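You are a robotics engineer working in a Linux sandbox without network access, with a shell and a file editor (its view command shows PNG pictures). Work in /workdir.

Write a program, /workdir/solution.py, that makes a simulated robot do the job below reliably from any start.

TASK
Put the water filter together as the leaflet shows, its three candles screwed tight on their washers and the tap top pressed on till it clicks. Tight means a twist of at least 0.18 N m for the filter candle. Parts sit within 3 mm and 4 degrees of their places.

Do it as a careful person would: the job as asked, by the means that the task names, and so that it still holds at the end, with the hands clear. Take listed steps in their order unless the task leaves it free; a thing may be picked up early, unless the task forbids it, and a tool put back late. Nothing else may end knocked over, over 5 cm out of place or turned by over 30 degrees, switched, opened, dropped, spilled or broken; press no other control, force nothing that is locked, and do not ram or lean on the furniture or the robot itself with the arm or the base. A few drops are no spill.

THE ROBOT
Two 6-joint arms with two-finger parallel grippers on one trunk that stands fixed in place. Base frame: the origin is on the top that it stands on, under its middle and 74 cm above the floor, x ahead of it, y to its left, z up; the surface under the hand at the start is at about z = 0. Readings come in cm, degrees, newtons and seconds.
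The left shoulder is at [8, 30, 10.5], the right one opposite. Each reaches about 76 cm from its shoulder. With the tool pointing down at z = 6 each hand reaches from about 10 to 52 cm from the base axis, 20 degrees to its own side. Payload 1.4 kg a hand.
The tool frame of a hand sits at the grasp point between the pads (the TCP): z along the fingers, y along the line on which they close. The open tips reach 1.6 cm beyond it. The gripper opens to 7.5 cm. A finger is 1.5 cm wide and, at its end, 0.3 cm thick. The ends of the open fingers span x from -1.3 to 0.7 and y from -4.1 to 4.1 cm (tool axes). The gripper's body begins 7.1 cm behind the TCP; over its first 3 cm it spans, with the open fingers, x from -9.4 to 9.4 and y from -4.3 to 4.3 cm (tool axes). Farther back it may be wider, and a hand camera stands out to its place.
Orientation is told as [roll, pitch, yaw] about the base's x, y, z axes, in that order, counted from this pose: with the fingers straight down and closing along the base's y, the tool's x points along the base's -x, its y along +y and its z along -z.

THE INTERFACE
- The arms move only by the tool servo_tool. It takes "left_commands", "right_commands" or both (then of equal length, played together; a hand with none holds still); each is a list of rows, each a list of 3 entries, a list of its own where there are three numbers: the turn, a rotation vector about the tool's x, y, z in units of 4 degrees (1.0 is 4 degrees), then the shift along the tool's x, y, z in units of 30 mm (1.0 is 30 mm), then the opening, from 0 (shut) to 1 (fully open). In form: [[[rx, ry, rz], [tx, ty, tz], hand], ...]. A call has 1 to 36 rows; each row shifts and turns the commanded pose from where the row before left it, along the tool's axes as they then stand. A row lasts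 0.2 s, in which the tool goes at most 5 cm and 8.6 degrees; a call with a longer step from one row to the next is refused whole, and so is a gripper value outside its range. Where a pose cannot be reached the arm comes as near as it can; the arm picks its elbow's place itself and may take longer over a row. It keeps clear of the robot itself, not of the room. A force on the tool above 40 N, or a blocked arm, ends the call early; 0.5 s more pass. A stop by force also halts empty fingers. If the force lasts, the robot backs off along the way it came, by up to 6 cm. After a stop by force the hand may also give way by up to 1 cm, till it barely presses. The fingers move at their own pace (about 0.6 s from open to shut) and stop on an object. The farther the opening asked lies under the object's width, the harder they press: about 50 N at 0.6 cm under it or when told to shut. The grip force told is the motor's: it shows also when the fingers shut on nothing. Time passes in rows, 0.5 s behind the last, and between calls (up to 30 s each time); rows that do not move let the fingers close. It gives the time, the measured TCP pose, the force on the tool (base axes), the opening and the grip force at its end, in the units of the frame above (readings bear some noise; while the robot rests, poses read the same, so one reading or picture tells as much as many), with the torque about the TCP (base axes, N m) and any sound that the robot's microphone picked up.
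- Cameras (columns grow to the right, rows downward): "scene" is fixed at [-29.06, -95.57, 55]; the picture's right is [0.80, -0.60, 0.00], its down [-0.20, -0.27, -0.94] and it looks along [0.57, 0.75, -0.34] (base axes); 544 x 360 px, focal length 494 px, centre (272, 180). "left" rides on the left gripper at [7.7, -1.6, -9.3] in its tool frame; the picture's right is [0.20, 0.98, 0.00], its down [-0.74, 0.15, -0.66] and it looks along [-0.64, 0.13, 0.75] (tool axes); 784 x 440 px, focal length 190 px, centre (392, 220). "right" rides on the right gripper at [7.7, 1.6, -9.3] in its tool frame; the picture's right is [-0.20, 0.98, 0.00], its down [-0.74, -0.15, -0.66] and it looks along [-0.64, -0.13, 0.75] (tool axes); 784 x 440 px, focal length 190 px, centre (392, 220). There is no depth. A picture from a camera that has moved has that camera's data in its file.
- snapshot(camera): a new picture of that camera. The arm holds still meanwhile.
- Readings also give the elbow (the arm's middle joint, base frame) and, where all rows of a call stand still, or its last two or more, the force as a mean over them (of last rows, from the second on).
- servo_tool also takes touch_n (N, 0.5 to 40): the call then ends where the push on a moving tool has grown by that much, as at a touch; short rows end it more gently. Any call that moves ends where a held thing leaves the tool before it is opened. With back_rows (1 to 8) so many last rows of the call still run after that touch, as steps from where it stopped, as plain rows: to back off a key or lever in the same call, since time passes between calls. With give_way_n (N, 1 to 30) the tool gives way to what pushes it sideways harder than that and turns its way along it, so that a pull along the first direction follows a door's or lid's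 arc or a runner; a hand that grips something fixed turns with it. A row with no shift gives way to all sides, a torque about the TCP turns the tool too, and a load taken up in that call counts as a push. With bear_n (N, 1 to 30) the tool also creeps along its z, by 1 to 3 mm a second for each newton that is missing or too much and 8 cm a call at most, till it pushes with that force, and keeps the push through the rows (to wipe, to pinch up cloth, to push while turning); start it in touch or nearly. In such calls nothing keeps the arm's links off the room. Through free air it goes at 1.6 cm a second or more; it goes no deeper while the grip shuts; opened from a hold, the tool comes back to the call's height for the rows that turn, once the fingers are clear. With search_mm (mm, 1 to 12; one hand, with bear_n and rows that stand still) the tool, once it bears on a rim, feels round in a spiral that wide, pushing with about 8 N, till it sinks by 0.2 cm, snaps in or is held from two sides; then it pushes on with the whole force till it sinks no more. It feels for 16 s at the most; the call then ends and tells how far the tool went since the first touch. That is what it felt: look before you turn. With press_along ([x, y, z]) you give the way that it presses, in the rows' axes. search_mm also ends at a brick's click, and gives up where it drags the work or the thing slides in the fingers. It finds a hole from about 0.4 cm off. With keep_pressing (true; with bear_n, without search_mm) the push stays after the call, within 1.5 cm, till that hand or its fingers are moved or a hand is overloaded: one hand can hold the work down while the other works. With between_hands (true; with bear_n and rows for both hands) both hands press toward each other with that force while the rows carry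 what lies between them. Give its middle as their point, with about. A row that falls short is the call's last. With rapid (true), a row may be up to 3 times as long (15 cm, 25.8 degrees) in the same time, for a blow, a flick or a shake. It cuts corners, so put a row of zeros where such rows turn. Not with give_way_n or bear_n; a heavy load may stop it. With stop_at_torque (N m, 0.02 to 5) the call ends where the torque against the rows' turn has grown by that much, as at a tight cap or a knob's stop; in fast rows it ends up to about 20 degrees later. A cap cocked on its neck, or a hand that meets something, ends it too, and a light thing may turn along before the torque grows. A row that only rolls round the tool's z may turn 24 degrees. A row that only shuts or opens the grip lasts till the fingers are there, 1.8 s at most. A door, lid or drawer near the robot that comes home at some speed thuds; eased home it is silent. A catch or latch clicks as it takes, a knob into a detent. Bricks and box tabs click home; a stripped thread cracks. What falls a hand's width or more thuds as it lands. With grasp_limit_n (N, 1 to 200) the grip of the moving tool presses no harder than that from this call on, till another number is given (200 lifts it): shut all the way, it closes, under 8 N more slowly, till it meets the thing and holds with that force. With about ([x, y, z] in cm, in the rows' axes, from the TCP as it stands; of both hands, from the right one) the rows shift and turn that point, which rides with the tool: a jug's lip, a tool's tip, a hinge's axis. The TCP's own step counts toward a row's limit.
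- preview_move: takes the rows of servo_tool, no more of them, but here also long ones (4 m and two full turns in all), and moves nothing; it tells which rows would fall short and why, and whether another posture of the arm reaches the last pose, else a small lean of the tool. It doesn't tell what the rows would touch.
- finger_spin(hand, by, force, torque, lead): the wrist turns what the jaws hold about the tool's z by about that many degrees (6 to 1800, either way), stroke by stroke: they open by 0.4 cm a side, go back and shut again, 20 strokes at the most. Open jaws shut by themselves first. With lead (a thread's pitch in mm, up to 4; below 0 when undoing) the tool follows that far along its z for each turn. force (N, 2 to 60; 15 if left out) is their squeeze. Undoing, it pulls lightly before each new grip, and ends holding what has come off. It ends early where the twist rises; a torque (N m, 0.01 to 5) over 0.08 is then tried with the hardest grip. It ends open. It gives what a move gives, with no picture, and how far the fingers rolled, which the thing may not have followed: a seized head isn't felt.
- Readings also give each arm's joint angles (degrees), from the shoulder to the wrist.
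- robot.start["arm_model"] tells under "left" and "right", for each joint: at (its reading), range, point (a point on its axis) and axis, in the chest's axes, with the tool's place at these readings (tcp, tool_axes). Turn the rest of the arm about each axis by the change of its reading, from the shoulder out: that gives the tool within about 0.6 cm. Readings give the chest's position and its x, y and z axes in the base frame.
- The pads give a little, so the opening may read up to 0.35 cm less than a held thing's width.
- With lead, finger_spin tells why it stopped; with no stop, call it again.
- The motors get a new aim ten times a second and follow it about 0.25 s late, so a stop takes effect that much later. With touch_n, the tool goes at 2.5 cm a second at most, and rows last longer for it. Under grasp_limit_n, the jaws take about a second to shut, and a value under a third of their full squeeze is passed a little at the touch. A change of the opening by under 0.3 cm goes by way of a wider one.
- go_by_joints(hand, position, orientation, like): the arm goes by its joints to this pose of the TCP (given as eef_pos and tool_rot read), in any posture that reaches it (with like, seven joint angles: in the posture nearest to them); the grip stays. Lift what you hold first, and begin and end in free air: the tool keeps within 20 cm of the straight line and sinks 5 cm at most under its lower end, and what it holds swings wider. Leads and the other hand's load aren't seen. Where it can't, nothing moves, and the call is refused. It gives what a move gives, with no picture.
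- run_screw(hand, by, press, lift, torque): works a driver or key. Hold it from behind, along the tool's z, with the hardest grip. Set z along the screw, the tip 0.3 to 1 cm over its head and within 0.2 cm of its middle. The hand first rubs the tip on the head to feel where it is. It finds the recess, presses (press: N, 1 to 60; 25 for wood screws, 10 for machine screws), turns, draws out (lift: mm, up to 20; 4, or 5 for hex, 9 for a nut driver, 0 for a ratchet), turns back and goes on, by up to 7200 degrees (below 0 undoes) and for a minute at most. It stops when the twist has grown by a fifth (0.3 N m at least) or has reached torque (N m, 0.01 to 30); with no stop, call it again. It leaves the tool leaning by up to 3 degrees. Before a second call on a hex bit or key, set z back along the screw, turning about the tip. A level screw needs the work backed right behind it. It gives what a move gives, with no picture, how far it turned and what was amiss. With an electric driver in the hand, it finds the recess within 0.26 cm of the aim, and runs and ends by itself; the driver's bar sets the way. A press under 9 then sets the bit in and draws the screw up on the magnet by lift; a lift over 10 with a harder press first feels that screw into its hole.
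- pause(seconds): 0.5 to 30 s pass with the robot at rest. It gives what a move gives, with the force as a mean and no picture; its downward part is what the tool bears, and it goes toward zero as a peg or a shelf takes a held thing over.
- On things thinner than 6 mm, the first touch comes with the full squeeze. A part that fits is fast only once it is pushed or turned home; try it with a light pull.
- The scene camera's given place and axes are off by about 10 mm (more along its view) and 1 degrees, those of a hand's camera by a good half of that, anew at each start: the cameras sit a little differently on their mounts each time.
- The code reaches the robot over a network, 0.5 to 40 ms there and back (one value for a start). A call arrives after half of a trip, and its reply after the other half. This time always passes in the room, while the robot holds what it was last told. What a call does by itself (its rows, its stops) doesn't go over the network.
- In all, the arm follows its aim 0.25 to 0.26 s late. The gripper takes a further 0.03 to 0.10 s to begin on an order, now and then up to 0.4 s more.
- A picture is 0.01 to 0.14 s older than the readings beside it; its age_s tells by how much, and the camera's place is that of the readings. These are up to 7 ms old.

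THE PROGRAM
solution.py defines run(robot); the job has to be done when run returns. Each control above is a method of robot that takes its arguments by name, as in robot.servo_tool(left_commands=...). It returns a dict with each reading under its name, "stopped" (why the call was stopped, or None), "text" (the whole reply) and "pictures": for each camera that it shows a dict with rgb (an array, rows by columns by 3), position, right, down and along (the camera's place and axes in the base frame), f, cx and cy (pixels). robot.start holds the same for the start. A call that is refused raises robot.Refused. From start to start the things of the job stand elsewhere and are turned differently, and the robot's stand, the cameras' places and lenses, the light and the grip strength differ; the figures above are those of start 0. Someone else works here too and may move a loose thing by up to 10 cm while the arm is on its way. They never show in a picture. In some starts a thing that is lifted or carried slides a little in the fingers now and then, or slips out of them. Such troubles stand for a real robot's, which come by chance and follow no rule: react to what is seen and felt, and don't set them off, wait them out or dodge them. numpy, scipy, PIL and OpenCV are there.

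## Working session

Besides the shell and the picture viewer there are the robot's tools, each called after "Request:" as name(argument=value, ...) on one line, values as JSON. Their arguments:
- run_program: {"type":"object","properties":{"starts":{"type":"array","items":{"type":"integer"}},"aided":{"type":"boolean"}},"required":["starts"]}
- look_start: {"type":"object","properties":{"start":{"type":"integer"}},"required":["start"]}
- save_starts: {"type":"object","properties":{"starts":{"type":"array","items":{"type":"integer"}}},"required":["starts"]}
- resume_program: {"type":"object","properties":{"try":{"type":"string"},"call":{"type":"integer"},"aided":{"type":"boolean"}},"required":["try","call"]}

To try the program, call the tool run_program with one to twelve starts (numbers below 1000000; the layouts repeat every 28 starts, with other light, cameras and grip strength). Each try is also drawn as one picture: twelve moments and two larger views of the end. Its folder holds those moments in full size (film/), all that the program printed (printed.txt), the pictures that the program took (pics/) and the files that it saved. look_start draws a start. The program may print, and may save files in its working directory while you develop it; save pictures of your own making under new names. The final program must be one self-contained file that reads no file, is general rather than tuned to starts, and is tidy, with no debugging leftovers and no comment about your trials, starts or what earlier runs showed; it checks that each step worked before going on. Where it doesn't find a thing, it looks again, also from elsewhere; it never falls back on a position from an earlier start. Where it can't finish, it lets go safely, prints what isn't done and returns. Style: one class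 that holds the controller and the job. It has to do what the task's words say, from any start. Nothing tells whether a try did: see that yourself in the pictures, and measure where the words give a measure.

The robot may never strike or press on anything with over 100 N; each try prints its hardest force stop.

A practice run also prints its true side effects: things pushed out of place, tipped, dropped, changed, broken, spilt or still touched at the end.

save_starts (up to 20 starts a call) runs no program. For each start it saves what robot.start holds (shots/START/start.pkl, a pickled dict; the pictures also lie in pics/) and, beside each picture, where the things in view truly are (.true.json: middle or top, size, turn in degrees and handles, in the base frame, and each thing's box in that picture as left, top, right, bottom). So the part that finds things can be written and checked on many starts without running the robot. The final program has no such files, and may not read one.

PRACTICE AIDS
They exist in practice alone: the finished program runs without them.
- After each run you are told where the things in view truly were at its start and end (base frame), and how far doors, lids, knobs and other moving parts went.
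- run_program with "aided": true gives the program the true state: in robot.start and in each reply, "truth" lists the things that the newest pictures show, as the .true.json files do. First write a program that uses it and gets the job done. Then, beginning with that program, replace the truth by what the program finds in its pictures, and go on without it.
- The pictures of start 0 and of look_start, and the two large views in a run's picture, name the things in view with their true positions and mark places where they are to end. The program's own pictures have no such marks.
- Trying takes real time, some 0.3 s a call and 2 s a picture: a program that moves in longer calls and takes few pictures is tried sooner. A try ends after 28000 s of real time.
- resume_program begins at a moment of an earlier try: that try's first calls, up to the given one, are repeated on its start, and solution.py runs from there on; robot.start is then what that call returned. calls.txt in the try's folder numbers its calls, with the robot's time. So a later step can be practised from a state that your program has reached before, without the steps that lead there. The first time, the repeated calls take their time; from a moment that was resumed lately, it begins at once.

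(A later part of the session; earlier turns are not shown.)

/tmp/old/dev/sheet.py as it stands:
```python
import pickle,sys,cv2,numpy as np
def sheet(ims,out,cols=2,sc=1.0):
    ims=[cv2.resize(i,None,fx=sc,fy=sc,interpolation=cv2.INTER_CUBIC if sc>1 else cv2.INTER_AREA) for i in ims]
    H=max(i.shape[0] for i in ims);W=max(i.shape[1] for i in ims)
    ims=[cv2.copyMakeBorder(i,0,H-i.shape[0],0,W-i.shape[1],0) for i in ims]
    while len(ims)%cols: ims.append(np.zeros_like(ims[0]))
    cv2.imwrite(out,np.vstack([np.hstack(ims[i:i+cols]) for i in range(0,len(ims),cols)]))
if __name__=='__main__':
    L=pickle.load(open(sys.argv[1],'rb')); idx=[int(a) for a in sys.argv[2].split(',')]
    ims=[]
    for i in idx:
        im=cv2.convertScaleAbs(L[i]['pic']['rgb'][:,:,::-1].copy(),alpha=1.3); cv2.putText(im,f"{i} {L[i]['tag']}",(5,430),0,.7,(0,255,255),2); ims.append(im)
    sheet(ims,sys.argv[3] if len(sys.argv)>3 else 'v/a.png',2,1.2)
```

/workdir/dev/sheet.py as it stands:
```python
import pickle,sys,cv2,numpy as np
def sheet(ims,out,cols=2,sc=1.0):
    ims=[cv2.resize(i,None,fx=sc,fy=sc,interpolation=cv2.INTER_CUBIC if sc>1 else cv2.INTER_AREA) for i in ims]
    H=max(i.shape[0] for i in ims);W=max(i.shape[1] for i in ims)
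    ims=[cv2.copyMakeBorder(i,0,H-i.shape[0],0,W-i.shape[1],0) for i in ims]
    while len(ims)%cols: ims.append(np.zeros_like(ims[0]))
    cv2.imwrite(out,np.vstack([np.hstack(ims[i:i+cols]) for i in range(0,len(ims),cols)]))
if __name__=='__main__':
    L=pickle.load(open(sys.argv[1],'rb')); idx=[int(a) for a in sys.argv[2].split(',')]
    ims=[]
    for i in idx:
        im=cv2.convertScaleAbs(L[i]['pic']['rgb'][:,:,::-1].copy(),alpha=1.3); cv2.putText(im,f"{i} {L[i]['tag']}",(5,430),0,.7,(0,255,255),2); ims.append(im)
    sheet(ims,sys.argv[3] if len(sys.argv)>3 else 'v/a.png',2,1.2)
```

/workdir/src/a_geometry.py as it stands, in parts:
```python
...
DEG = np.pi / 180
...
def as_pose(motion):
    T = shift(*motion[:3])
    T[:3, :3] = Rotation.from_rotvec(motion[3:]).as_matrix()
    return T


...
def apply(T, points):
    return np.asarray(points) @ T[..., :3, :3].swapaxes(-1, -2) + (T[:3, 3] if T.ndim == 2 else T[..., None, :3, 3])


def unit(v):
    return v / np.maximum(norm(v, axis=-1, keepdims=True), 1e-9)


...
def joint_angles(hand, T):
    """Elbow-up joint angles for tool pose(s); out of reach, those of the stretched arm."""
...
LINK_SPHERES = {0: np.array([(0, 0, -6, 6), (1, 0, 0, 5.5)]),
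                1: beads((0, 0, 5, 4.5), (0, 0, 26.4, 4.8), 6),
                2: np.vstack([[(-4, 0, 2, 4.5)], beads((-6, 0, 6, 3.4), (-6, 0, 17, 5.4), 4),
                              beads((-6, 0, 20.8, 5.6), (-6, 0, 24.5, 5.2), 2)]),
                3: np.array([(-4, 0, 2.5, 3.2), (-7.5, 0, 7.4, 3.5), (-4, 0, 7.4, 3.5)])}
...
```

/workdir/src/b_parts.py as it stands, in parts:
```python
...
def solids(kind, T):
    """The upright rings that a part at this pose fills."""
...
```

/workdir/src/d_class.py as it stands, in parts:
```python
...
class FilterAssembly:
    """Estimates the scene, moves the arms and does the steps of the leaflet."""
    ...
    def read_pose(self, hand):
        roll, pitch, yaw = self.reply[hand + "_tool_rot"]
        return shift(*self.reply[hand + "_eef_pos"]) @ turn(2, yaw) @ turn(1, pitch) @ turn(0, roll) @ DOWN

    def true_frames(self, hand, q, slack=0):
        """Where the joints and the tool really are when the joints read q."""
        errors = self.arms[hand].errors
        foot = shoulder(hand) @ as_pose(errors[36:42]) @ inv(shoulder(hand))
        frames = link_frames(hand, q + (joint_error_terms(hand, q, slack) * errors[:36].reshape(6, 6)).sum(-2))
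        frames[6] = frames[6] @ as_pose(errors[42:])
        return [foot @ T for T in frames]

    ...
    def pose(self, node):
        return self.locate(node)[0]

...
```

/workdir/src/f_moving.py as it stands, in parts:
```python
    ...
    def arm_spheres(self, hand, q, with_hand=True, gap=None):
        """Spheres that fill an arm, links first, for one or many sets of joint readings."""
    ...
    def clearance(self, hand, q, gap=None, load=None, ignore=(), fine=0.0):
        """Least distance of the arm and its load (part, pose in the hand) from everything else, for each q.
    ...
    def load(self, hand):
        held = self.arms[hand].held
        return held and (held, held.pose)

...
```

```bash
cd /workdir && awk '$1>=74 && $1<=106' runs/037_start604/notes.txt | cut -c1-200; echo; awk '$1>=180 && $1<=215' runs/037_start604/notes.txt | grep -v " look" | cut -c1-160;  echo; awk '$1>=50 && $1<=72' runs/037_start608/notes.txt | cut -c1-180;  awk '$1>=95 && $1<=125' runs/037_start608/notes.txt | grep -v " look" | cut -c1-180
```

```text
75 look left tap top n32 sh0.84 col0.89 sur1 ok; tank n32 sh0.57 col0.56 sur3 BAD; seal n12 sh1.00 col0.73 sur2 ok
75 hover tap top est [ 0.06 -0.07  2.89] [-0.  -0.2 -0.1] sig [0.07 0.03 0.03] true [ 0.   -0.11  2.9 ] 1 0 F [1.2, 1.2, 1.5]
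76 lower tap top est [-0.05 -0.02  1.41] [ 0.1  0.1 -0.1] sig [0.08 0.05 0.05] true [-0.09 -0.07  1.4 ] 1 0 F [0.2, 0.0, -0.3] 1.38 0
77 lower tap top est [ 0.06 -0.01  0.81] [ 0.1 -0.3 -0.1] sig [0.08 0.05 0.06] true [ 0.04 -0.01  0.8 ] 1 0 F [0.7, -0.2, -0.1] 0.52 0
78 lower tap top est [ 0.08 -0.02  0.06] [ 0.1 -0.4 -0. ] sig [0.09 0.05 0.06] true [ 0.04 -0.01  0.1 ] 1 0 F [-1.0, -0.2, 1.8] -0.35 0
79 servo_tool HEARD snap STOPPED None
79 lower tap top est [ 0.04  0.03 -0.06] [ 0.3 -0.5  0. ] sig [0.09 0.06 0.07] true [ 0.04 -0.01  0.  ] 1 0 F [-1.3, -1.7, 4.1] -0.7 0.0
83 look left tap top n33 sh0.98 col0.94 sur1 ok; tank n64 sh0.38 col0.59 sur2 BAD
83 seated tap top est [ 0.11  0.01 -0.07] [-0.  -0.8  0. ] sig [0.17 0.07 0.07] true [ 0.04 -0.01  0.  ] 0 0 F [-0.4, 0.8, -0.6]
83 STEP deck t 185.2 cpu 26
83 plan deck [32.9 65.3  0.1] left 1.87  tilt 24 yaw 30 
85 look left 
87 look left deck n143 sh0.88 col1.00 sur2 m65:0.80 ok
89 look left deck n165 sh0.91 col1.00 sur3 m78:0.87 ok
92 shut 1.32 55.6 [-0.2, 0.2, 0.9] tip 2.23 [([34.3, 64.5, 2.1], 0)]
93 MISS 1.37 [-1.0, -1.0, -3.3]
94 look left deck n165 sh0.92 col0.99 sur0 m79:0.91 ok
96 look left base n37 sh0.60 col1.00 sur9 m6:0.29 BAD; deck n139 sh0.92 col0.99 sur0 m73:0.91 ok
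98 MISHAP base None n30 sh0.45 col1.00 sur3 m8:0.33 BAD -> n32 sh0.72 col1.00 sur1 m8:0.40 ok [ 0.01  0.3  -0.01] [-0.   0.1  1.9]
98 look left deck n128 sh0.92 col0.99 sur0 m59:0.89 ok; candle n19 sh0.59 col0.90 sur0 BAD
98 hover deck est [-0.11 -0.31  1.92] [-0.   0.6 -2. ] sig [0.05 0.06 0.05] true [0.11 0.   1.7 ] 1 0 F [0.7, -0.4, -0.4]
99 hover deck est [-0.03 -0.2   1.92] [-0.2  0.1 -0.5] sig [0.06 0.07 0.06] true [0.21 0.09 1.8 ] 0 0 F [-0.3, -1.1, -2.2]
100 hover deck est [-0.03 -0.21  1.93] [-0.2  0.  -0.5] sig [0.06 0.07 0.06] true [0.21 0.09 1.8 ] 0 0 F [0.4, -0.1, -1.7]
102 lower deck est [ 0.19 -0.12  1.58] [-0.2 -1.8 -0. ] sig [0.07 0.09 0.07] true [0.31 0.27 1.3 ] 1 0 F [0.3, 1.2, 2.3] 0.5 0
103 lower deck est [ 0.19 -0.18  1.4 ] [-0.5 -1.6 -0. ] sig [0.08 0.09 0.07] true [0.31 0.17 1.1 ] 1 0 F [0.3, 0.0, 3.2] 0.5 0.3
104 lower deck est [ 0.34 -0.1   1.39] [-0.5 -2.1  0.1] sig [0.08 0.09 0.07] true [0.41 0.17 1.1 ] 2 0 F [0.0, 0.1, 3.5] 0.5 0.5
105 MISHAP deck left n132 sh0.88 col0.99 sur20 m66:0.88 ok -> n135 sh0.92 col0.99 sur0 m68:0.92 ok [-0.06 -0.04  0.  ] [-0.7  1.   0.2]
105 look left deck n135 sh0.92 col0.99 sur0 m68:0.92 ok; candle n19 sh0.48 col0.88 sur1 BAD

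180 lower deck est [ 0.4  -0.05  1.51] [-0.2 -1.9 -0.1] sig [0.06 0.06 0.07] true [0.51 0.17 1.3 ] 2 0 F [-0.1, 0.5, 2.6] 0.5 0.3
181 lower deck est [0.44 0.04 1.46] [-0.2 -1.7 -0.1] sig [0.06 0.06 0.07] true [0.51 0.27 1.3 ] 1 0 F [0.1, 0.5, 2.2] 0.5 0.5
182 SETBACK the deck does not go in ['place', 'insert']
184 MISHAP base None n38 sh0.71 col0.90 sur17 ok -> n36 sh0.71 col0.90 sur6 ok [-0.08 -0.34 -0.2 ] [-0.3  0.1  0.4]
189 lower deck est [0.13 0.11 0.02] [ 0.2 -0.2 -0. ] sig [0.43 0.48 0.07] true None 0 None F [-0.1, -0.6, -0.8] -0.3 0.0
192 MISS 0.79 [0.1, 0.0, -0.5]
193 plan deck [35.1 60.1  0. ] left 1.91  tilt 24 yaw 40 
200 shut 1.32 56.0 [1.1, -0.2, 1.5] tip 2.19 [([36.6, 59.6, 2.1], 0)]
201 MISS 1.1 [0.7, -0.8, -1.9]
204 MISHAP deck left n140 sh0.32 col0.99 sur30 m84:0.42 BAD -> n147 sh0.86 col1.00 sur5 m90:0.85 ok [-0.13 -0.02 -0.38] [-0.2  1.3  3. ]
206 hover deck est [-0.03  0.09  1.89] [0.1 0.4 2.5] sig [0.05 0.04 0.05] true [0.11 0.06 1.8 ] 1 0 F [0.9, -0.7, -0.3]
207 lower deck est [-0.05 -0.06  0.66] [ 0.   0.  -0.1] sig [0.06 0.06 0.06] true [0.11 0.   0.6 ] 0 0 F [1.6, 0.8, -0.1] 0.5 0
208 lower deck est [ 0.03  0.02 -0.  ] [ 0.  -0.5 -0. ] sig [0.07 0.06 0.06] true [ 0.11  0.   -0.  ] 0 0 F [3.2, 0.2, 0.3] -0.35 0
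211 MISS 0.62 [-0.2, -0.4, -1.4]
212 seated deck est [ 0.04 -0.01  0.  ] [ 0.  -0.1 -0.2] sig [0.06 0.04 0.06] true [0.21 0.   0.  ] 0 0 F [-0.2, -0.4, -1.4]
212 STEP washer t 413.1 cpu 43
212 plan washer [19.2 18.1 -0. ] left 1.74  tilt 24 yaw 0 

50 look left tap top n57 sh0.95 col0.84 sur0 ok
52 shut 2.96 54.0 [0.8, 0.6, 1.3] tip 1.19 [([45.4, 18.8, 1.7], 5)]
53 MISS 0.62 [-0.1, 0.3, 0.5]
54 look left candle n13 sh0.96 col1.00 sur1 ok; tap top n34 sh0.97 col0.88 sur4 ok; cap n12 sh0.83 col0.24 sur0 BAD; lid n18 sh0.29 col1.00 sur1 BAD
56 MISHAP tap top left n32 sh0.78 col0.92 sur1 ok -> n35 sh0.87 col0.98 sur2 ok [ 0.28 -0.19 -0.39] [ 3.1  2.8 -0.1]
56 look left tap top n35 sh0.87 col0.98 sur2 ok
58 look left tap top n35 sh0.84 col0.99 sur0 ok; seal n16 sh0.94 col0.88 sur1 ok
60 look left tap top n34 sh0.91 col0.98 sur0 ok; seal n8 sh0.88 col0.74 sur1 ok
60 hover tap top est [0.1  0.14 2.8 ] [ 0.4 -0.4  0.3] sig [0.09 0.07 0.05] true [-0.21  0.31  3.  ] 4 0 F [0.3, -0.2, 0.2]
61 hover tap top est [0.06 0.01 2.77] [ 0.1 -0.2  0.2] sig [0.09 0.08 0.06] true [-0.28  0.23  3.  ] 4 0 F [-0.1, 0.2, 0.5]
62 lower tap top est [ 0.09 -0.02  1.56] [-0.2 -0.2  0.3] sig [0.1  0.09 0.07] true [-0.28  0.23  1.7 ] 4 0 F [0.6, 0.9, -0.2] 1.38 0
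63 lower tap top est [ 0.1  -0.03  0.78] [-0.4 -0.2  0.2] sig [0.1  0.09 0.07] true [-0.28  0.23  1.  ] 4 0 F [0.5, 0.2, 0.5] 0.52 0
64 lower tap top est [ 0.31 -0.19  0.24] [-0.9 -0.8  0.4] sig [0.1  0.1  0.08] true [-0.05  0.04  0.4 ] 5 0 F [0.6, 0.0, 2.0] -0.35 0
65 lower tap top est [ 0.28 -0.2  -0.15] [-0.5 -0.2  0.4] sig [0.11 0.1  0.09] true [-0.05  0.04  0.1 ] 4 0 F [-0.3, 0.7, 0.7] -0.35 0.3
66 lower tap top est [ 0.28 -0.23 -0.26] [-0.6 -0.3  0.3] sig [0.11 0.1  0.08] true [-0.05  0.04  0.  ] 4 0 F [-0.3, 0.0, 1.4] -0.7 0.0
67 lower tap top est [ 0.29 -0.23 -0.28] [-0.8 -0.5  0.3] sig [0.11 0.1  0.08] true [-0.05  0.04 -0.1 ] 5 0 F [-1.5, 0.9, 4.9] -1.1 0.0
68 lower tap top est [ 0.3  -0.24 -0.31] [-1.  -0.6  0.3] sig [0.11 0.1  0.08] true [-0.05  0.04 -0.1 ] 5 0 F [-1.4, 0.9, 8.3] -1.6 0.0
69 lower tap top est [ 0.37 -0.25 -0.35] [-1.3 -1.3  0.3] sig [0.11 0.1  0.08] true [-0.05  0.04 -0.1 ] 5 0 F [-2.3, 1.5, 10.9] -2.2 0.0
69 SETBACK the tap top does not click ['place', 'press_till_click']
71 look left tap top n35 sh0.87 col0.98 sur0 ok; seal n10 sh1.00 col0.79 sur0 ok
95 lower tap top est [ 0.29 -0.24 -0.29] [-0.6 -0.4  0.2] sig [0.08 0.08 0.08] true [-0.06  0.01 -0.1 ] 5 0 F [-1.1, 0.4, 4.4] -1.1 0.0
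96 lower tap top est [ 0.3  -0.26 -0.31] [-1.  -0.7  0.2] sig [0.08 0.08 0.08] true [-0.06  0.01 -0.1 ] 5 0 F [-1.7, 2.2, 7.6] -1.6 0.0
97 lower tap top est [ 0.31 -0.26 -0.35] [-1.3 -0.8  0.1] sig [0.08 0.08 0.08] true [-0.06  0.01 -0.1 ] 5 0 F [-3.3, 2.9, 9.4] -2.2 0.0
97 SETBACK the tap top does not click ['place', 'press_till_click']
104 lower tap top est [ 0.11  0.07 -0.17] [-0.1 -0.   0.2] sig [0.38 0.41 0.06] true None 4 None F [-0.3, -0.2, -0.2] -0.3 0.0
108 plan tap top [43.9 21.1 -0. ] left 1.71  tilt 32 yaw -60 
115 shut 2.94 53.7 [0.4, 0.6, 1.6] tip 0.95 [([43.2, 21.5, 1.6], 0)]
123 hover tap top est [0.04 0.19 2.91] [-0.  -0.6 -0.2] sig [0.05 0.05 0.04] true [0.1  0.04 2.9 ] 1 0 F [0.6, -0.1, 0.7]
124 hover tap top est [-0.03  0.08  2.89] [-0.1 -0.3 -0.1] sig [0.06 0.05 0.04] true [ 0.03 -0.03  2.9 ] 1 0 F [-0.8, 0.3, 0.3]
125 lower tap top est [ 0.03 -0.1   1.61] [-0.3 -0.3 -0.1] sig [0.07 0.07 0.05] true [ 0.03 -0.17  1.5 ] 1 0 F [0.2, -1.6, 1.5] 1.38 0
```

```bash
cd /workdir && awk '$1>=519 && $1<=536' runs/037_start609/notes.txt | cut -c1-160; cat > dev/t29.py <<'EOF'
from lib import *
run,n=sys.argv[1],int(sys.argv[2])
st,_,_=pickle.load(open(f'runs/{run}/ck_s{n}.pkl','rb'));job=FilterAssembly.__new__(FilterAssembly);vars(job).update(st);job.room=None
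L=pickle.load(open(f'runs/{run}/log.pkl','rb'))
print(L[n][2]['text'][:600])
def rp(r,h):
    job.reply=r;return job.read_pose(h)
prev=[r for _,_,r in L[:n] if 'left_eef_pos' in r][-1]
T=rp(prev,'left');Ts=[]
for row in L[n][1]['left_commands']:
    T=T@as_pose(np.r_[np.array(row[1])*3,np.array(row[0])*4*DEG]);Ts.append(T)
q=joint_angles('left',np.array(Ts));job.arms['left'].refused=np.zeros((0,6))
S=job.arm_spheres('left',q,False);names=[(k,i) for k,s in LINK_SPHERES.items() for i in range(len(s))]
cl=job.clearance('left',q)
for k in range(0,len(q),2):
    best=(99,)
    for p in job.parts:
        for x,y,inner,outer,b,t in solids(p.kind,job.pose(p)):
            r=np.hypot(S[k,:,0]-x,S[k,:,1]-y);dr=np.maximum(inner-r,r-outer);dz=np.maximum(b-S[k,:,2],S[k,:,2]-t)
            d=np.hypot(np.maximum(dr,0),np.maximum(dz,0))-S[k,:,3];i=d.argmin()
            if d[i]<best[0]:
                F=job.true_frames('left',q[k])[names[i][0]];c=S[k,i,:3];u=unit(c[:2]-[x,y]);pt=np.r_[np.array([x,y])+u*outer,np.clip(c[2],b,t)]
                best=(round(d[i],1),p.kind,names[i],apply(inv(F),pt).round(1))
    print(k,q[k].round(0),round(cl[k],1),best)
print(L[n][2]['left_joint angles'],L[n][2]['left_elbow'])
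EOF
python3 dev/t29.py 037_start609 527
```

```text
519 lower strainer est [-0.07 -0.07  0.62] [ 0.2  0.3 -0.4] sig [0.07 0.06 0.06] true [-0.11 -0.18  0.64] 1 0 F [1.2, -0.6, 1.9] 0.65 0
520 lower strainer est [ 0.12  0.01 -0.01] [ 0.5 -0.6 -0.5] sig [0.07 0.07 0.07] true [ 0.09 -0.07  0.04] 0 0 F [0.0, -0.3, 1.2] -0.35 0
524 look left strainer n106 sh0.97 col0.92 sur0 ok; tank n14 sh0.55 col0.88 sur2 BAD; lid n48 sh0.98 col0.97 sur1 ok
524 seated strainer est [ 0.05 -0.06 -0.01] [ 0.2 -0.3  0. ] sig [0.09 0.07 0.05] true [ 0.09 -0.07  0.04] 0 0 F [1.4, -0.5, 0.2]
524 STEP cap t 811.8 cpu 84
524 plan cap [ 43.5 -20.9   0. ] left 1.26  tilt 48 yaw -30 
526 look left 
527 LEANT ['the left forearm leant on something, up to 7 N']
527 SETBACK the left hand did not arrive (leant on something) ['place', 'fetch', 'pick', 'come_near', 'go']
528 LEANT ['the left forearm leant on something, up to 7 N']
529 look left cap n61 sh0.98 col0.97 sur8 ok
529 plan cap [ 43.5 -20.9   0. ] right 1.04  tilt 48 yaw 10 
533 look right tank n13 sh0.14 col1.00 sur0 BAD; lid n14 sh0.40 col1.00 sur6 BAD
535 look right cap n72 sh0.93 col0.93 sur2 ok
time_s: 820.5
left_eef_pos: [43.79, -19.63, 7.59]
left_tool_rot: [-3.5, -45.9, -24.2]
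left_contact_force: [-2.4, 1.5, 1.0]
left_torque: [0.02, 0.0, -0.02]
left_finger_gap: 3.73
left_grip_force: 0.0
left_joint angles: [56.2, 56.9, 0.0, 40.5, 40.0, 109.2, 23.0]
left_elbow: [19.49, 10.19, 24.73]
right_eef_pos: [21.37, -42.92, 35.59]
right_tool_rot: [0.5, -51.9, -40.2]
right_contact_force: [0.4, -0.3, 0.0]
right_torque: [-0.03, 0.01, -0.04]
right_finger_gap: 7.5
right_grip_force: 0.1
right_joint angles: [-40.8, -29.5, 0.0, 79.3, 78.2, 89.0, -0.3]
right_elbow: [-2.25, -22.76, 33.57]
left joints all
0 [-58.  44.  50.  45. -20. -24.] 4.0 (np.float64(4.6), 'lid', (2, 3), array([ 0.5,  6.6, 12.3]))
2 [-57.  50.  46.  42. -20. -24.] 3.0 (np.float64(3.0), 'lid', (2, 3), array([-2.1,  6.4, 11.4]))
4 [-56.  57.  42.  39. -19. -23.] 1.6 (np.float64(1.6), 'lid', (2, 0), array([-3.9,  5.8,  4. ]))
[56.2, 56.9, 0.0, 40.5, 40.0, 109.2, 23.0] [19.49, 10.19, 24.73]
```

```bash
cd /workdir; ls; wc -l src/*; cat build.sh; ls runs | tail -15
```

```text
__pycache__
build.sh
dev
pics
runs
shots
solution.py
src
start0
v
   205 src/a_geometry.py
   184 src/b_parts.py
   286 src/c_vision.py
   130 src/d_class.py
   319 src/e_seeing.py
   347 src/f_moving.py
   156 src/g_planning.py
   177 src/h_handling.py
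    88 src/i_screwing.py
   145 src/j_job.py
  2037 total
#!/bin/bash
# build.sh [extra files] : concatenates src into solution.py
cd /workdir; cat src/*.py "$@" > solution.py; python3 -m py_compile solution.py
036_start92
036_start93
036_start94
036_start96
036_start99
037_start600
037_start601
037_start602
037_start603
037_start604
037_start605
037_start606
037_start607
037_start608
037_start609
```

```bash
cd /workdir; cat src/a_* src/b_*
```

```text
"""Puts a candle water filter together with two arms, in the order of its leaflet.

The hand cameras match the outlines of the parts. One Kalman filter turns these
matches into the poses of the parts and the errors of the arms and cameras.
Lengths are in cm, poses are 4 x 4 matrices, angles are in degrees unless they
belong to a small motion (a shift and a rotation vector in radians).
"""
from types import SimpleNamespace as Record

import cv2
import numpy as np
from numpy.linalg import inv, norm, solve
from scipy.ndimage import distance_transform_edt
from scipy.sparse.csgraph import dijkstra
from scipy.spatial.transform import Rotation

DEG = np.pi / 180


# ---------------------------------------------------------------- geometry

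def turn(axis, degrees):
    """Pose(s) turned about x, y or z (axis 0, 1 or 2)."""
    a, i, j = np.radians(degrees), (axis + 1) % 3, (axis + 2) % 3
    T = np.zeros(np.shape(a) + (4, 4)) + np.eye(4)
    T[..., i, i] = T[..., j, j] = np.cos(a)
    T[..., j, i], T[..., i, j] = np.sin(a), -np.sin(a)
    return T


def shift(x, y, z):
    T = np.zeros(np.broadcast(x, y, z).shape + (4, 4)) + np.eye(4)
    T[..., 0, 3], T[..., 1, 3], T[..., 2, 3] = x, y, z
    return T


def as_pose(motion):
    T = shift(*motion[:3])
    T[:3, :3] = Rotation.from_rotvec(motion[3:]).as_matrix()
    return T


def as_motion(T):
    return np.r_[T[:3, 3], Rotation.from_matrix(T[:3, :3]).as_rotvec()]


def between(start, end, length, degrees):
    """Poses that lead straight from one pose to another, in steps of at most this length and turn."""
    motion = as_motion(inv(start) @ end)
    count = int(max(norm(motion[:3]) / length, norm(motion[3:]) / DEG / degrees)) + 1
    return [start @ as_pose(motion * (k + 1) / count) for k in range(count)]


def adjoint(T):
    """Maps a small motion in the frame T to one in the frame that T is given in."""
    R = T[:3, :3]
    return np.block([[R, np.cross(T[:3, 3], R.T).T], [np.zeros((3, 3)), R]])


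def apply(T, points):
    return np.asarray(points) @ T[..., :3, :3].swapaxes(-1, -2) + (T[:3, 3] if T.ndim == 2 else T[..., None, :3, 3])


def unit(v):
    return v / np.maximum(norm(v, axis=-1, keepdims=True), 1e-9)


def heading(v):
    return np.degrees(np.arctan2(v[..., 1], v[..., 0]))


def lean(T):
    """Angle between a frame's z and the vertical."""
    return np.degrees(np.arccos(np.clip(abs(T[..., 2, 2]), 0, 1)))


def grid(*axes):
    return np.stack(np.meshgrid(*axes, indexing="ij"), -1).reshape(-1, len(axes))


def spread(shifts, degrees):
    """Covariance of a small motion with these deviations."""
    return np.diag(np.r_[np.ones(3) * shifts, np.ones(3) * degrees * DEG] ** 2)


# ---------------------------------------------------------------- the robot

SIDES = {"left": 1, "right": -1}
LINKS = [((0, 0, 0), 2), ((2, 0, 0), 1), ((0, 0, 26.4), 1), ((-6, 0, 24.5), 1), ((0, 0, 7.4), 0), ((0, 0, 0), 2)]
WRIST_TO_TOOL = shift(4.4, 0, 16.63)
JOINT_MIDDLE = np.array([0, 15, 88.5, 0, 0, 0])
JOINT_RANGE = np.array([148, 103, 86.5, 85, 88, 118])
DOWN = np.diag([-1.0, 1, -1, 1])
FULL_GAP = 7.5
PINCH = shift(0.15, 0, 1.15)
PARKED = {"left": np.array([15.0, -30, 80, 78, 0, 0]), "right": np.array([-40.0, -30, 80, 78, 0, 0])}
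OTHER = {"left": "right", "right": "left"}
TABLE = grid(np.arange(-10, 85.0), np.arange(-75, 100.0)).reshape(95, 175, 2)


def shoulder(hand):
    return shift(6, 30 * SIDES[hand], 10.5)


def tool_pose(yaw, tilt):
    """Fingers closing level, heading for yaw and tilted that way from straight down."""
    return turn(2, yaw) @ turn(1, -np.asarray(tilt)) @ DOWN


def link_frames(hand, q):
    """Frames of the six joints and of the tool."""
    T, frames = shoulder(hand), []
    for i, (offset, axis) in enumerate(LINKS):
        T = T @ shift(*offset) @ turn(axis, q[..., i])
        frames.append(T)
    return frames + [T @ WRIST_TO_TOOL]


def joint_angles(hand, T):
    """Elbow-up joint angles for tool pose(s); out of reach, those of the stretched arm."""
    W = inv(shoulder(hand)) @ T @ inv(WRIST_TO_TOOL)
    swing = heading(W[..., :2, 3])
    W = turn(2, -swing) @ W
    pitch = np.arctan2(W[..., 0, 2], W[..., 2, 2]) % (2 * np.pi)
    r, z = W[..., 0, 3] - 2 - 7.4 * np.sin(pitch), W[..., 2, 3] - 7.4 * np.cos(pitch)
    upper, fore = 26.4, np.hypot(6, 24.5)
    bend = np.arccos(np.clip((r * r + z * z - upper ** 2 - fore ** 2) / (2 * upper * fore), -1, 1))
    raised = np.arctan2(r, z) - np.arctan2(fore * np.sin(bend), upper + fore * np.cos(bend))
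    elbow = bend + np.arctan2(6, 24.5)
    return np.degrees(np.stack([swing * DEG, raised, elbow, pitch - raised - elbow,
                                -np.arcsin(W[..., 1, 2]), np.arctan2(W[..., 1, 0], W[..., 1, 1])], -1))


def joint_margin(q):
    """How far an arm is from its joints' ends, from full stretch and from having its wrist over its shoulder."""
    upper, fore, wrist = np.moveaxis(np.cumsum(q[..., 1:4], -1) * DEG, -1, 0)
    radius = 2 + 26.4 * np.sin(upper) + 24.5 * np.sin(fore) - 6 * np.cos(fore) + 7.4 * np.sin(wrist)
    return np.minimum((JOINT_RANGE - abs(q - JOINT_MIDDLE)).min(-1), np.minimum((q[..., 2] - 26) / 3, 2 * radius - 8))


def travel(start, end):
    """The cost of a move from one set of joint angles to another."""
    return norm((end - start) * [1, 1, 0.8, 0.5, 0.4, 0.3], axis=-1) + 12


def joint_twists(frames):
    """Small motion of the world frame for each degree that a joint turns."""
    axes = np.stack([T[..., :3, axis] for T, (_, axis) in zip(frames, LINKS)], -2)
    points = np.stack([T[..., :3, 3] for T in frames[:6]], -2)
    return np.concatenate([np.cross(points, axes), axes], -1) * DEG


def joint_error_terms(hand, q, slack):
    """What a joint's error depends on: offset, two terms of its angle, load, backlash, drift."""
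    frames = link_frames(hand, q)
    twists = joint_twists(frames)
    mass_centre = apply(frames[6], [(-4, 0, -13)])
    load = (twists[..., :3] + np.cross(twists[..., 3:], mass_centre))[..., 2] / (15 * DEG)
    a, one = (q - [0, 0, 95, 55, 0, 0]) * DEG, np.ones_like(q)
    return np.stack([one, np.sin(a), np.cos(a) - 1, load, one * slack, one], -2)


JOINT_DRIFT = np.array([0.07, 0.07, 0.08, 0.12, 0.12, 0.15])
JOINT_ERRORS = np.array([[1.5, 1.5, 1.5, 2, 2, 2], [1.0] * 6, [1.0] * 6, [0.3, 0.3, 0.4, 0.7, 0.7, 0.7],
                         [0.08] * 6, JOINT_DRIFT])


def finger_pieces(gap):
    """Corners of the convex pieces that make up the two fingers, in the tool frame."""
    def section(z, thick):
        inner, back = 0.04 * (1.6 - z) - 0.05, -0.51 - 0.886 * (1.6 - z)
        return [(0.7, inner, z), (0.7, thick, z), (back, inner, z), (back, min(thick, 0.26 + 0.1 * (1.6 - z)), z)]
    tip, knee, root = section(1.6, 0.25), section(-0.7, 0.56), section(-4.9, 2.23)
    return np.array([(np.array(piece) + [0, gap / 2, 0]) * [1, side, 1]
                     for side in (-1, 1) for piece in (tip + knee, knee + root)])


def beads(start, end, count):
    """Spheres (x, y, z, radius) along a line."""
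    return np.linspace(start, end, count)


def hand_spheres(hand, gap):
    """Spheres that fill the fingers, the gripper's body and the camera, in the tool frame."""
    finger = np.vstack([beads((0.55, 0.12, 1.45, 0.16), (0.4, 0.33, -0.7, 0.3), 5),
                        beads((0.1, 0.7, -1.8, 0.6), (-0.4, 1.3, -5.2, 1.1), 4),
                        beads((-0.4, 0.12, 1.45, 0.16), (-5.1, 0.5, -4.0, 0.4), 8),
                        beads((-6.0, 0.8, -5.0, 0.8), (-8.6, 0.8, -6.2, 0.9), 3),
                        beads((-1.2, 0.5, -1.5, 0.5), (-3.2, 1.1, -5.2, 1.1), 3)]) + [0, gap / 2, 0, 0]
    body = np.c_[grid([-7.7, -4.4, -1], [-2.9, 0, 2.9], [-8.3]), np.full(9, 2.0)]
    y = -1.6 * SIDES[hand]
    return np.vstack([finger, finger * [1, -1, 1, 1], body, beads((2, y, -10.5, 0.7), (6.5, y, -10.4, 0.7), 4),
                      [(8.4, y, -10.2, 1.8)], beads((-4.4, 0, -12, 3.3), (-4.4, 0, -17, 3.6), 2)])


# Spheres that fill the arm's links, by the number of the joint that carries them.
LINK_SPHERES = {0: np.array([(0, 0, -6, 6), (1, 0, 0, 5.5)]),
                1: beads((0, 0, 5, 4.5), (0, 0, 26.4, 4.8), 6),
                2: np.vstack([[(-4, 0, 2, 4.5)], beads((-6, 0, 6, 3.4), (-6, 0, 17, 5.4), 4),
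                              beads((-6, 0, 20.8, 5.6), (-6, 0, 24.5, 5.2), 2)]),
                3: np.array([(-4, 0, 2.5, 3.2), (-7.5, 0, 7.4, 3.5), (-4, 0, 7.4, 3.5)])}
# The room's fixed neighbour of the arms: the camera pole between them.
POLE_SPHERES = beads((0, 0, 2, 4), (-6, 0, 50, 3), 12)
# The room that the robot keeps free over the ends of its arms' foot plates (upright rings, as for the parts).
FEET = [(6, y, -9, 4.8, 0, 4) for y in (-38, -22, 22, 38)]


# ---------------------------------------------------------------- the parts

WOOD, WALL, WHITE, BLUE, RED, BLACK, GREY, CREAM, SHADE, VAGUE, CLEAR = range(11)
COLOURS = np.array([(130, 108, 86), (125, 126, 118), (185, 183, 177), (50, 85, 150), (170, 40, 35), (35, 35, 37),
                    (85, 85, 88), (175, 165, 143), (105, 105, 103), [np.nan] * 3, (24, 62, 165)])
TRANSMISSION = np.array([0.66, 0.79, 0.88])


def lathe(profile, at=(0, 0, 0), axis=(0, 0, 1)):
    """Cone bands (origin, axis, r0, z0, r1, z1, colour) through points (r, z[, colour from here on])."""
    bands, colour = [], None
    for a, b in zip(profile, profile[1:]):
        colour = a[2] if len(a) > 2 else colour
        bands.append([*at, *axis, *a[:2], *b[:2], colour])
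    return np.array(bands, float)


def three(radius):
    return [turn(2, a)[:3, 0] * radius for a in (0, 120, 240)]


TAP, PINS, STUDS = (-12.23, 0, 0), three(9.31), three(-4.2)
SHAPES = {
    "base": np.vstack([
        lathe([(0, 0, WHITE), (8.55, 0), (7.96, 4.95), (0, 4.95)]),
        lathe([(7.96, 4.95, CLEAR), (7.96, 15.93)]),
        lathe([(0, 4.13, WHITE), (.48, 4.13), (.66, 5.55), (.91, 5.55), (1.11, 5.85), (1.11, 6.77), (1.36, 6.77),
               (1.36, 7.07), (1.11, 7.07), (1.11, 7.97), (1.01, 8.07), (.73, 8.07, SHADE), (.68, 6.3), (0, 6.3)], TAP),
        lathe([(1.26, 8, WHITE), (1.26, 8.3), (.64, 8.3), (.64, 11.1)], (0, 0, 6.1), (-1, 0, 0)),
        *[lathe([(.28, 15.94, BLUE), (.28, 17.1), (.1, 17.35), (0, 17.35)], p) for p in PINS],
        *[lathe([(0, 15.2, VAGUE), (1.45, 15.2), (1.45, 15.94), (.8, 15.94, WHITE), (0, 15.94)], p * .98) for p in PINS]]),
    "deck": np.vstack([
        lathe([(0, 0, WHITE), (7.6, 0), (7.6, .65), (8.39, .65), (8.39, 2.07), (8.14, 2.07), (8.14, 1.1),
               (.69, 1.1), (.69, 4.04), (.59, 4.14), (0, 4.14)]),
        *[lathe([(.81, 1.1, GREY), (.81, 2.58), (.59, 2.83), (0, 2.83)], p) for p in STUDS],
        *[lathe([(.4, .76, WHITE), (.85, .76), (.85, 1.14), (.4, 1.14), (.4, .76)], p) for p in PINS]]),
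    "lid": lathe([(3.62, .6, BLUE), (7.5, .6), (7.5, 0), (7.6, 0), (7.6, .6), (8.16, .6), (8.16, .89), (4, 1.3),
                  (4, 2.57), (3.62, 2.57), (3.62, .6)]),
    "cap": lathe([(0, 0, BLUE), (2.8, 0), (2.8, .7), (4.09, .7), (4.09, .9), (1.06, 1.1), (1.06, 2.73),
                  (.91, 2.88), (0, 2.88)]),
    "candle": lathe([(0, 0, BLUE), (2.26, 0), (2.36, .1), (2.36, 1.17, CREAM), (2.29, 1.22), (2.29, 6.14),
                     (1.99, 6.75), (1.37, 6.75, BLUE), (1.37, 8.14), (1.17, 8.34), (0, 8.34)]),
    "strainer": lathe([(0, 0, WHITE), (3.3, 0), (3.3, 1.73), (3.99, 1.73), (3.99, 2.72), (3.15, 2.72, SHADE),
                       (3.15, .46), (0, .46)]),
    "tap top": lathe([(0, 0, BLUE), (1.44, 0), (1.49, .05), (1.49, 2.46), (1.34, 2.61), (.75, 2.61), (.75, 3),
                      (.6, 3.15), (0, 3.15)]),
    "washer": lathe([(.89, 0, BLACK), (1.8, 0), (1.8, .7), (.89, .7), (.89, 0)]),
    "seal": lathe([(0, 0, RED), (.49, 0), (.64, .15), (.64, 2.51), (0, 2.51)]),
    "tank": lathe([(7.89, 0, CLEAR), (7.89, 11.15)]),
}
COUNTS = {kind: 3 if kind in ("washer", "candle") else 1 for kind in SHAPES}
# The angle after which a part looks the same again, for those that are not simply round.
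PERIODS = {"base": 360, "deck": 120}
# A part shows from above as a ring: colour, height, inner and outer radius.
MARKS = {"base": ("pale", 4.95, 0, 8), "deck": ("white", 1.6, 0, 8.4), "lid": ("blue", 1.1, 3.6, 8.2),
         "cap": ("blue", 1, 0, 4.1), "candle": ("blue", 7.6, 0, 1.5), "strainer": ("white", 2.2, 2.5, 4),
         "tap top": ("blue", 1.5, 0, 1.7), "washer": ("black", .4, .8, 1.8), "seal": ("red", 1.25, 0, .8),
         "tank": ("tinted", 5.6, 0, 8)}
# The parts that may come to lie on their sides, and how they show then.
FALLEN_MARKS = {"seal": ("red", .9, 0, 1), "tap top": ("blue", 1.5, 0, 1.8), "candle": ("cream", 3, 0, 2.8)}
# What the hand must keep clear of, as upright rings: x, y, inner and outer radius, bottom, top.
SOLIDS = {kind: np.array(rings, float) for kind, rings in {
    "base": [(0, 0, -9, 8.5, 0, 5), (0, 0, 7.8, 8.1, 5, 16), (-12.23, 0, -9, 1.3, 4.1, 8.1),
             (-9.5, 0, -9, 1.3, 4.9, 7.3), *[(x, y, -9, 1, 15.2, 17.5) for x, y, _ in PINS]],
    "deck": [(0, 0, -9, 8.4, 0, 1.1), (0, 0, 8.1, 8.4, 1.1, 2.1), (0, 0, -9, .7, 1.1, 4.2),
             *[(x, y, -9, .8, 1.1, 2.85) for x, y, _ in STUDS], *[(x, y, -9, .9, .7, 1.2) for x, y, _ in PINS]],
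    "lid": [(0, 0, 3.6, 8.2, 0, 1.2), (0, 0, 3.6, 4, 1.2, 2.7)],
    "cap": [(0, 0, -9, 4.1, 0, 1.1), (0, 0, -9, 1.1, 1.1, 3)],
    "candle": [(0, 0, -9, 2.35, 0, 6.75), (0, 0, -9, 1.4, 6.75, 8.4)],
    "strainer": [(0, 0, -9, 3.3, 0, .5), (0, 0, 3.1, 4, .5, 2.8)],
    "tap top": [(0, 0, -9, 1.5, 0, 3.2)],
    "washer": [(0, 0, -9, 1.8, 0, .8)],
    "seal": [(0, 0, -9, .65, 0, 2.5)],
    "tank": [(0, 0, 7.75, 8, 0, 11.2)],
}.items()}


def bounding_ball(kind):
    rings = SOLIDS[kind]
    half = rings[:, 5].max() / 2
    return np.array([0, 0, half]), np.hypot((norm(rings[:, :2], axis=1) + rings[:, 3]).max(), half) + 0.1


def lies(T):
    return lean(T) > 60


def stands(T):
    return T[2, 2] > 0.5


def squared(T):
    """The pose without its small tilt and its turn about its own axis."""
    return shift(*T[:3, 3]) @ (turn(2, heading(T[:2, 2])) @ turn(1, 90) if lies(T) else turn(1, 180 * (T[2, 2] < 0)))


def middle(kind, T):
    return apply(T, bounding_ball(kind)[0])


def on_table(kind, poses):
    """Poses of a part that is turned like this and touches the table, with its middle over the origin."""
    centre, upward = bounding_ball(kind)[0], abs(poses[:, 2, 2])
    height = centre[2] * upward + SOLIDS[kind][0, 3] * np.sqrt(np.maximum(1 - upward ** 2, 0))
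    return shift(0, 0, height) @ shift(*-(poses[:, :3, :3] @ centre + poses[:, :3, 3]).T) @ poses


def rests(kind):
    """The poses in which a part may come to rest: upright, on its head, or lying any way."""
    return on_table(kind, np.array([np.eye(4), turn(1, 180), *turn(2, np.arange(0, 360, 15)) @ turn(1, 90)]))


def on_level(kind, T, shifts, degrees):
    """Covariance of the pose of a part that slides and turns on what it rests on; on its head it may also lean."""
    A, tilt = adjoint(inv(T) @ shift(*middle(kind, T))), 0.1 if stands(T) or lies(T) else 6
    return A @ spread([shifts, shifts, 0.02], [tilt, tilt, degrees]) @ A.T


def solids(kind, T):
    """The upright rings that a part at this pose fills."""
    rings = SOLIDS[kind]
    if lies(T):
        radius, length = rings[0, 3], rings[:, 5].max()
        return np.array([(x, y, -9, radius, z - radius, z + radius)
                         for x, y, z in apply(T, np.linspace((0, 0, 0.1 * length), (0, 0, 0.85 * length), 3))])
    return np.c_[apply(T, rings[:, :3] * [1, 1, 0])[:, :2], rings[:, 2:4], rings[:, 4:] + T[2, 3] * stands(T)]


def part_spheres(kind):
    """Small spheres on the rims of a part that is carried."""
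    circles = [(x, y, outer, z) for x, y, _, outer, bottom, top in SOLIDS[kind] if outer > 0.82 or not x
               for z in np.linspace(bottom, top, 2 + int((top - bottom) / 3))]
    return np.array([(x + (r - 0.1) * np.cos(a), y + (r - 0.1) * np.sin(a), z, 0.1) for x, y, r, z in circles
                     for a in np.linspace(0, 2 * np.pi, 4 + int(3 * r), endpoint=False)])


def make_hold(radius, low, width, play, skew=0, ahead=0.0):
    """How a part is held: the radius of the pinched wall (0: across its middle), the height of the fingertips, the
    width between them, how much wider they come and go, how askew they may close, and how far past its middle."""
    return Record(radius=radius, low=low, width=width, play=play, skew=skew, ahead=ahead)


HOLDS = {"seal": make_hold(0, 1.6, 1.28, 1.6, skew=20), "tap top": make_hold(0, 1.0, 2.98, 1.6, skew=14),
         "deck": make_hold(0, 2.2, 1.38, 1.8), "washer": make_hold(0, .12, 3.6, 1.5),
         "candle": make_hold(0, 7.0, 2.74, 1.6, skew=6), "tank": make_hold(7.89, 9.3, .3, 2.4, ahead=.4),
         "lid": make_hold(3.81, 1.45, .45, 2.0), "strainer": make_hold(3.57, 1.8, .85, 1.8),
         "cap": make_hold(0, 1.3, 2.12, 1.6)}
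# How a part that has fallen over is held in order to be laid down another way.
SIDE_HOLDS = {"seal": make_hold(0, .12, 1.28, 2.0, skew=40), "tap top": make_hold(0, .7, 2.98, 1.8, skew=10),
              "candle": make_hold(0, 1.4, 4.58, 1.8, skew=12)}
# Where each part goes: on which part, at which height, from how far above that it must be led in,
# and how far it may be canted as it is put there, since it then drops flat by itself.
SEATS = {kind: Record(on=on, height=height, entry=entry, cant=cant) for kind, (on, height, entry, cant) in {
    "seal": ("base", 6.8, 1.3, 0), "tap top": ("base", 7.1, 2.25, 0), "deck": ("base", 15.3, 1.35, 0),
    "washer": ("deck", 1.1, 1.75, 0), "candle": ("deck", 2.5, .35, 0), "tank": ("deck", 1.1, 1.0, 0),
    "lid": ("tank", 10.55, .6, 4), "strainer": ("lid", .96, 1.65, 8), "cap": ("strainer", 2.12, .65, 12)}.items()}
LOOSE_FITS = ("strainer", "cap")
THREAD_END, PITCH = 1.9, 0.2
STEPS = ["seal", "tap top", "deck", *["washer"] * 3, *["candle"] * 3, "tank", "lid", "strainer", "cap"]
TILTS, YAWS = np.arange(-48, 73, 4.0), np.arange(-180, 180, 10.0)


def grip_pose(hold, tilt, side=1, roll=0):
    """The tool in the frame of the part that it holds, heading along that frame's x."""
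    a = np.asarray(tilt) * DEG
    pinch = shift(hold.ahead, side * hold.radius, hold.low + 0.55 * abs(np.sin(a)) + 0.45 * np.cos(a))
    return pinch @ turn(0, roll) @ tool_pose(0, tilt) @ inv(PINCH)


def cant_worth(kind, cant):
    """What is left of a grip's ease if the part has to drop flat from this cant."""
    return 1 - SOLIDS[kind][:, 3].max() ** 2 * cant / 500


def make_seat(on, place):
    return Record(on=on, place=place, pose=shift(*place))


def stances(hold, leaning):
    """The sides and rolls with which a part can be held, the plainest first."""
    rolls = np.array([0, -0.5, 0.5, -1, 1]) * hold.skew if leaning and hold.skew else [0]
    return grid([1, -1] if hold.radius else [1], rolls)
```

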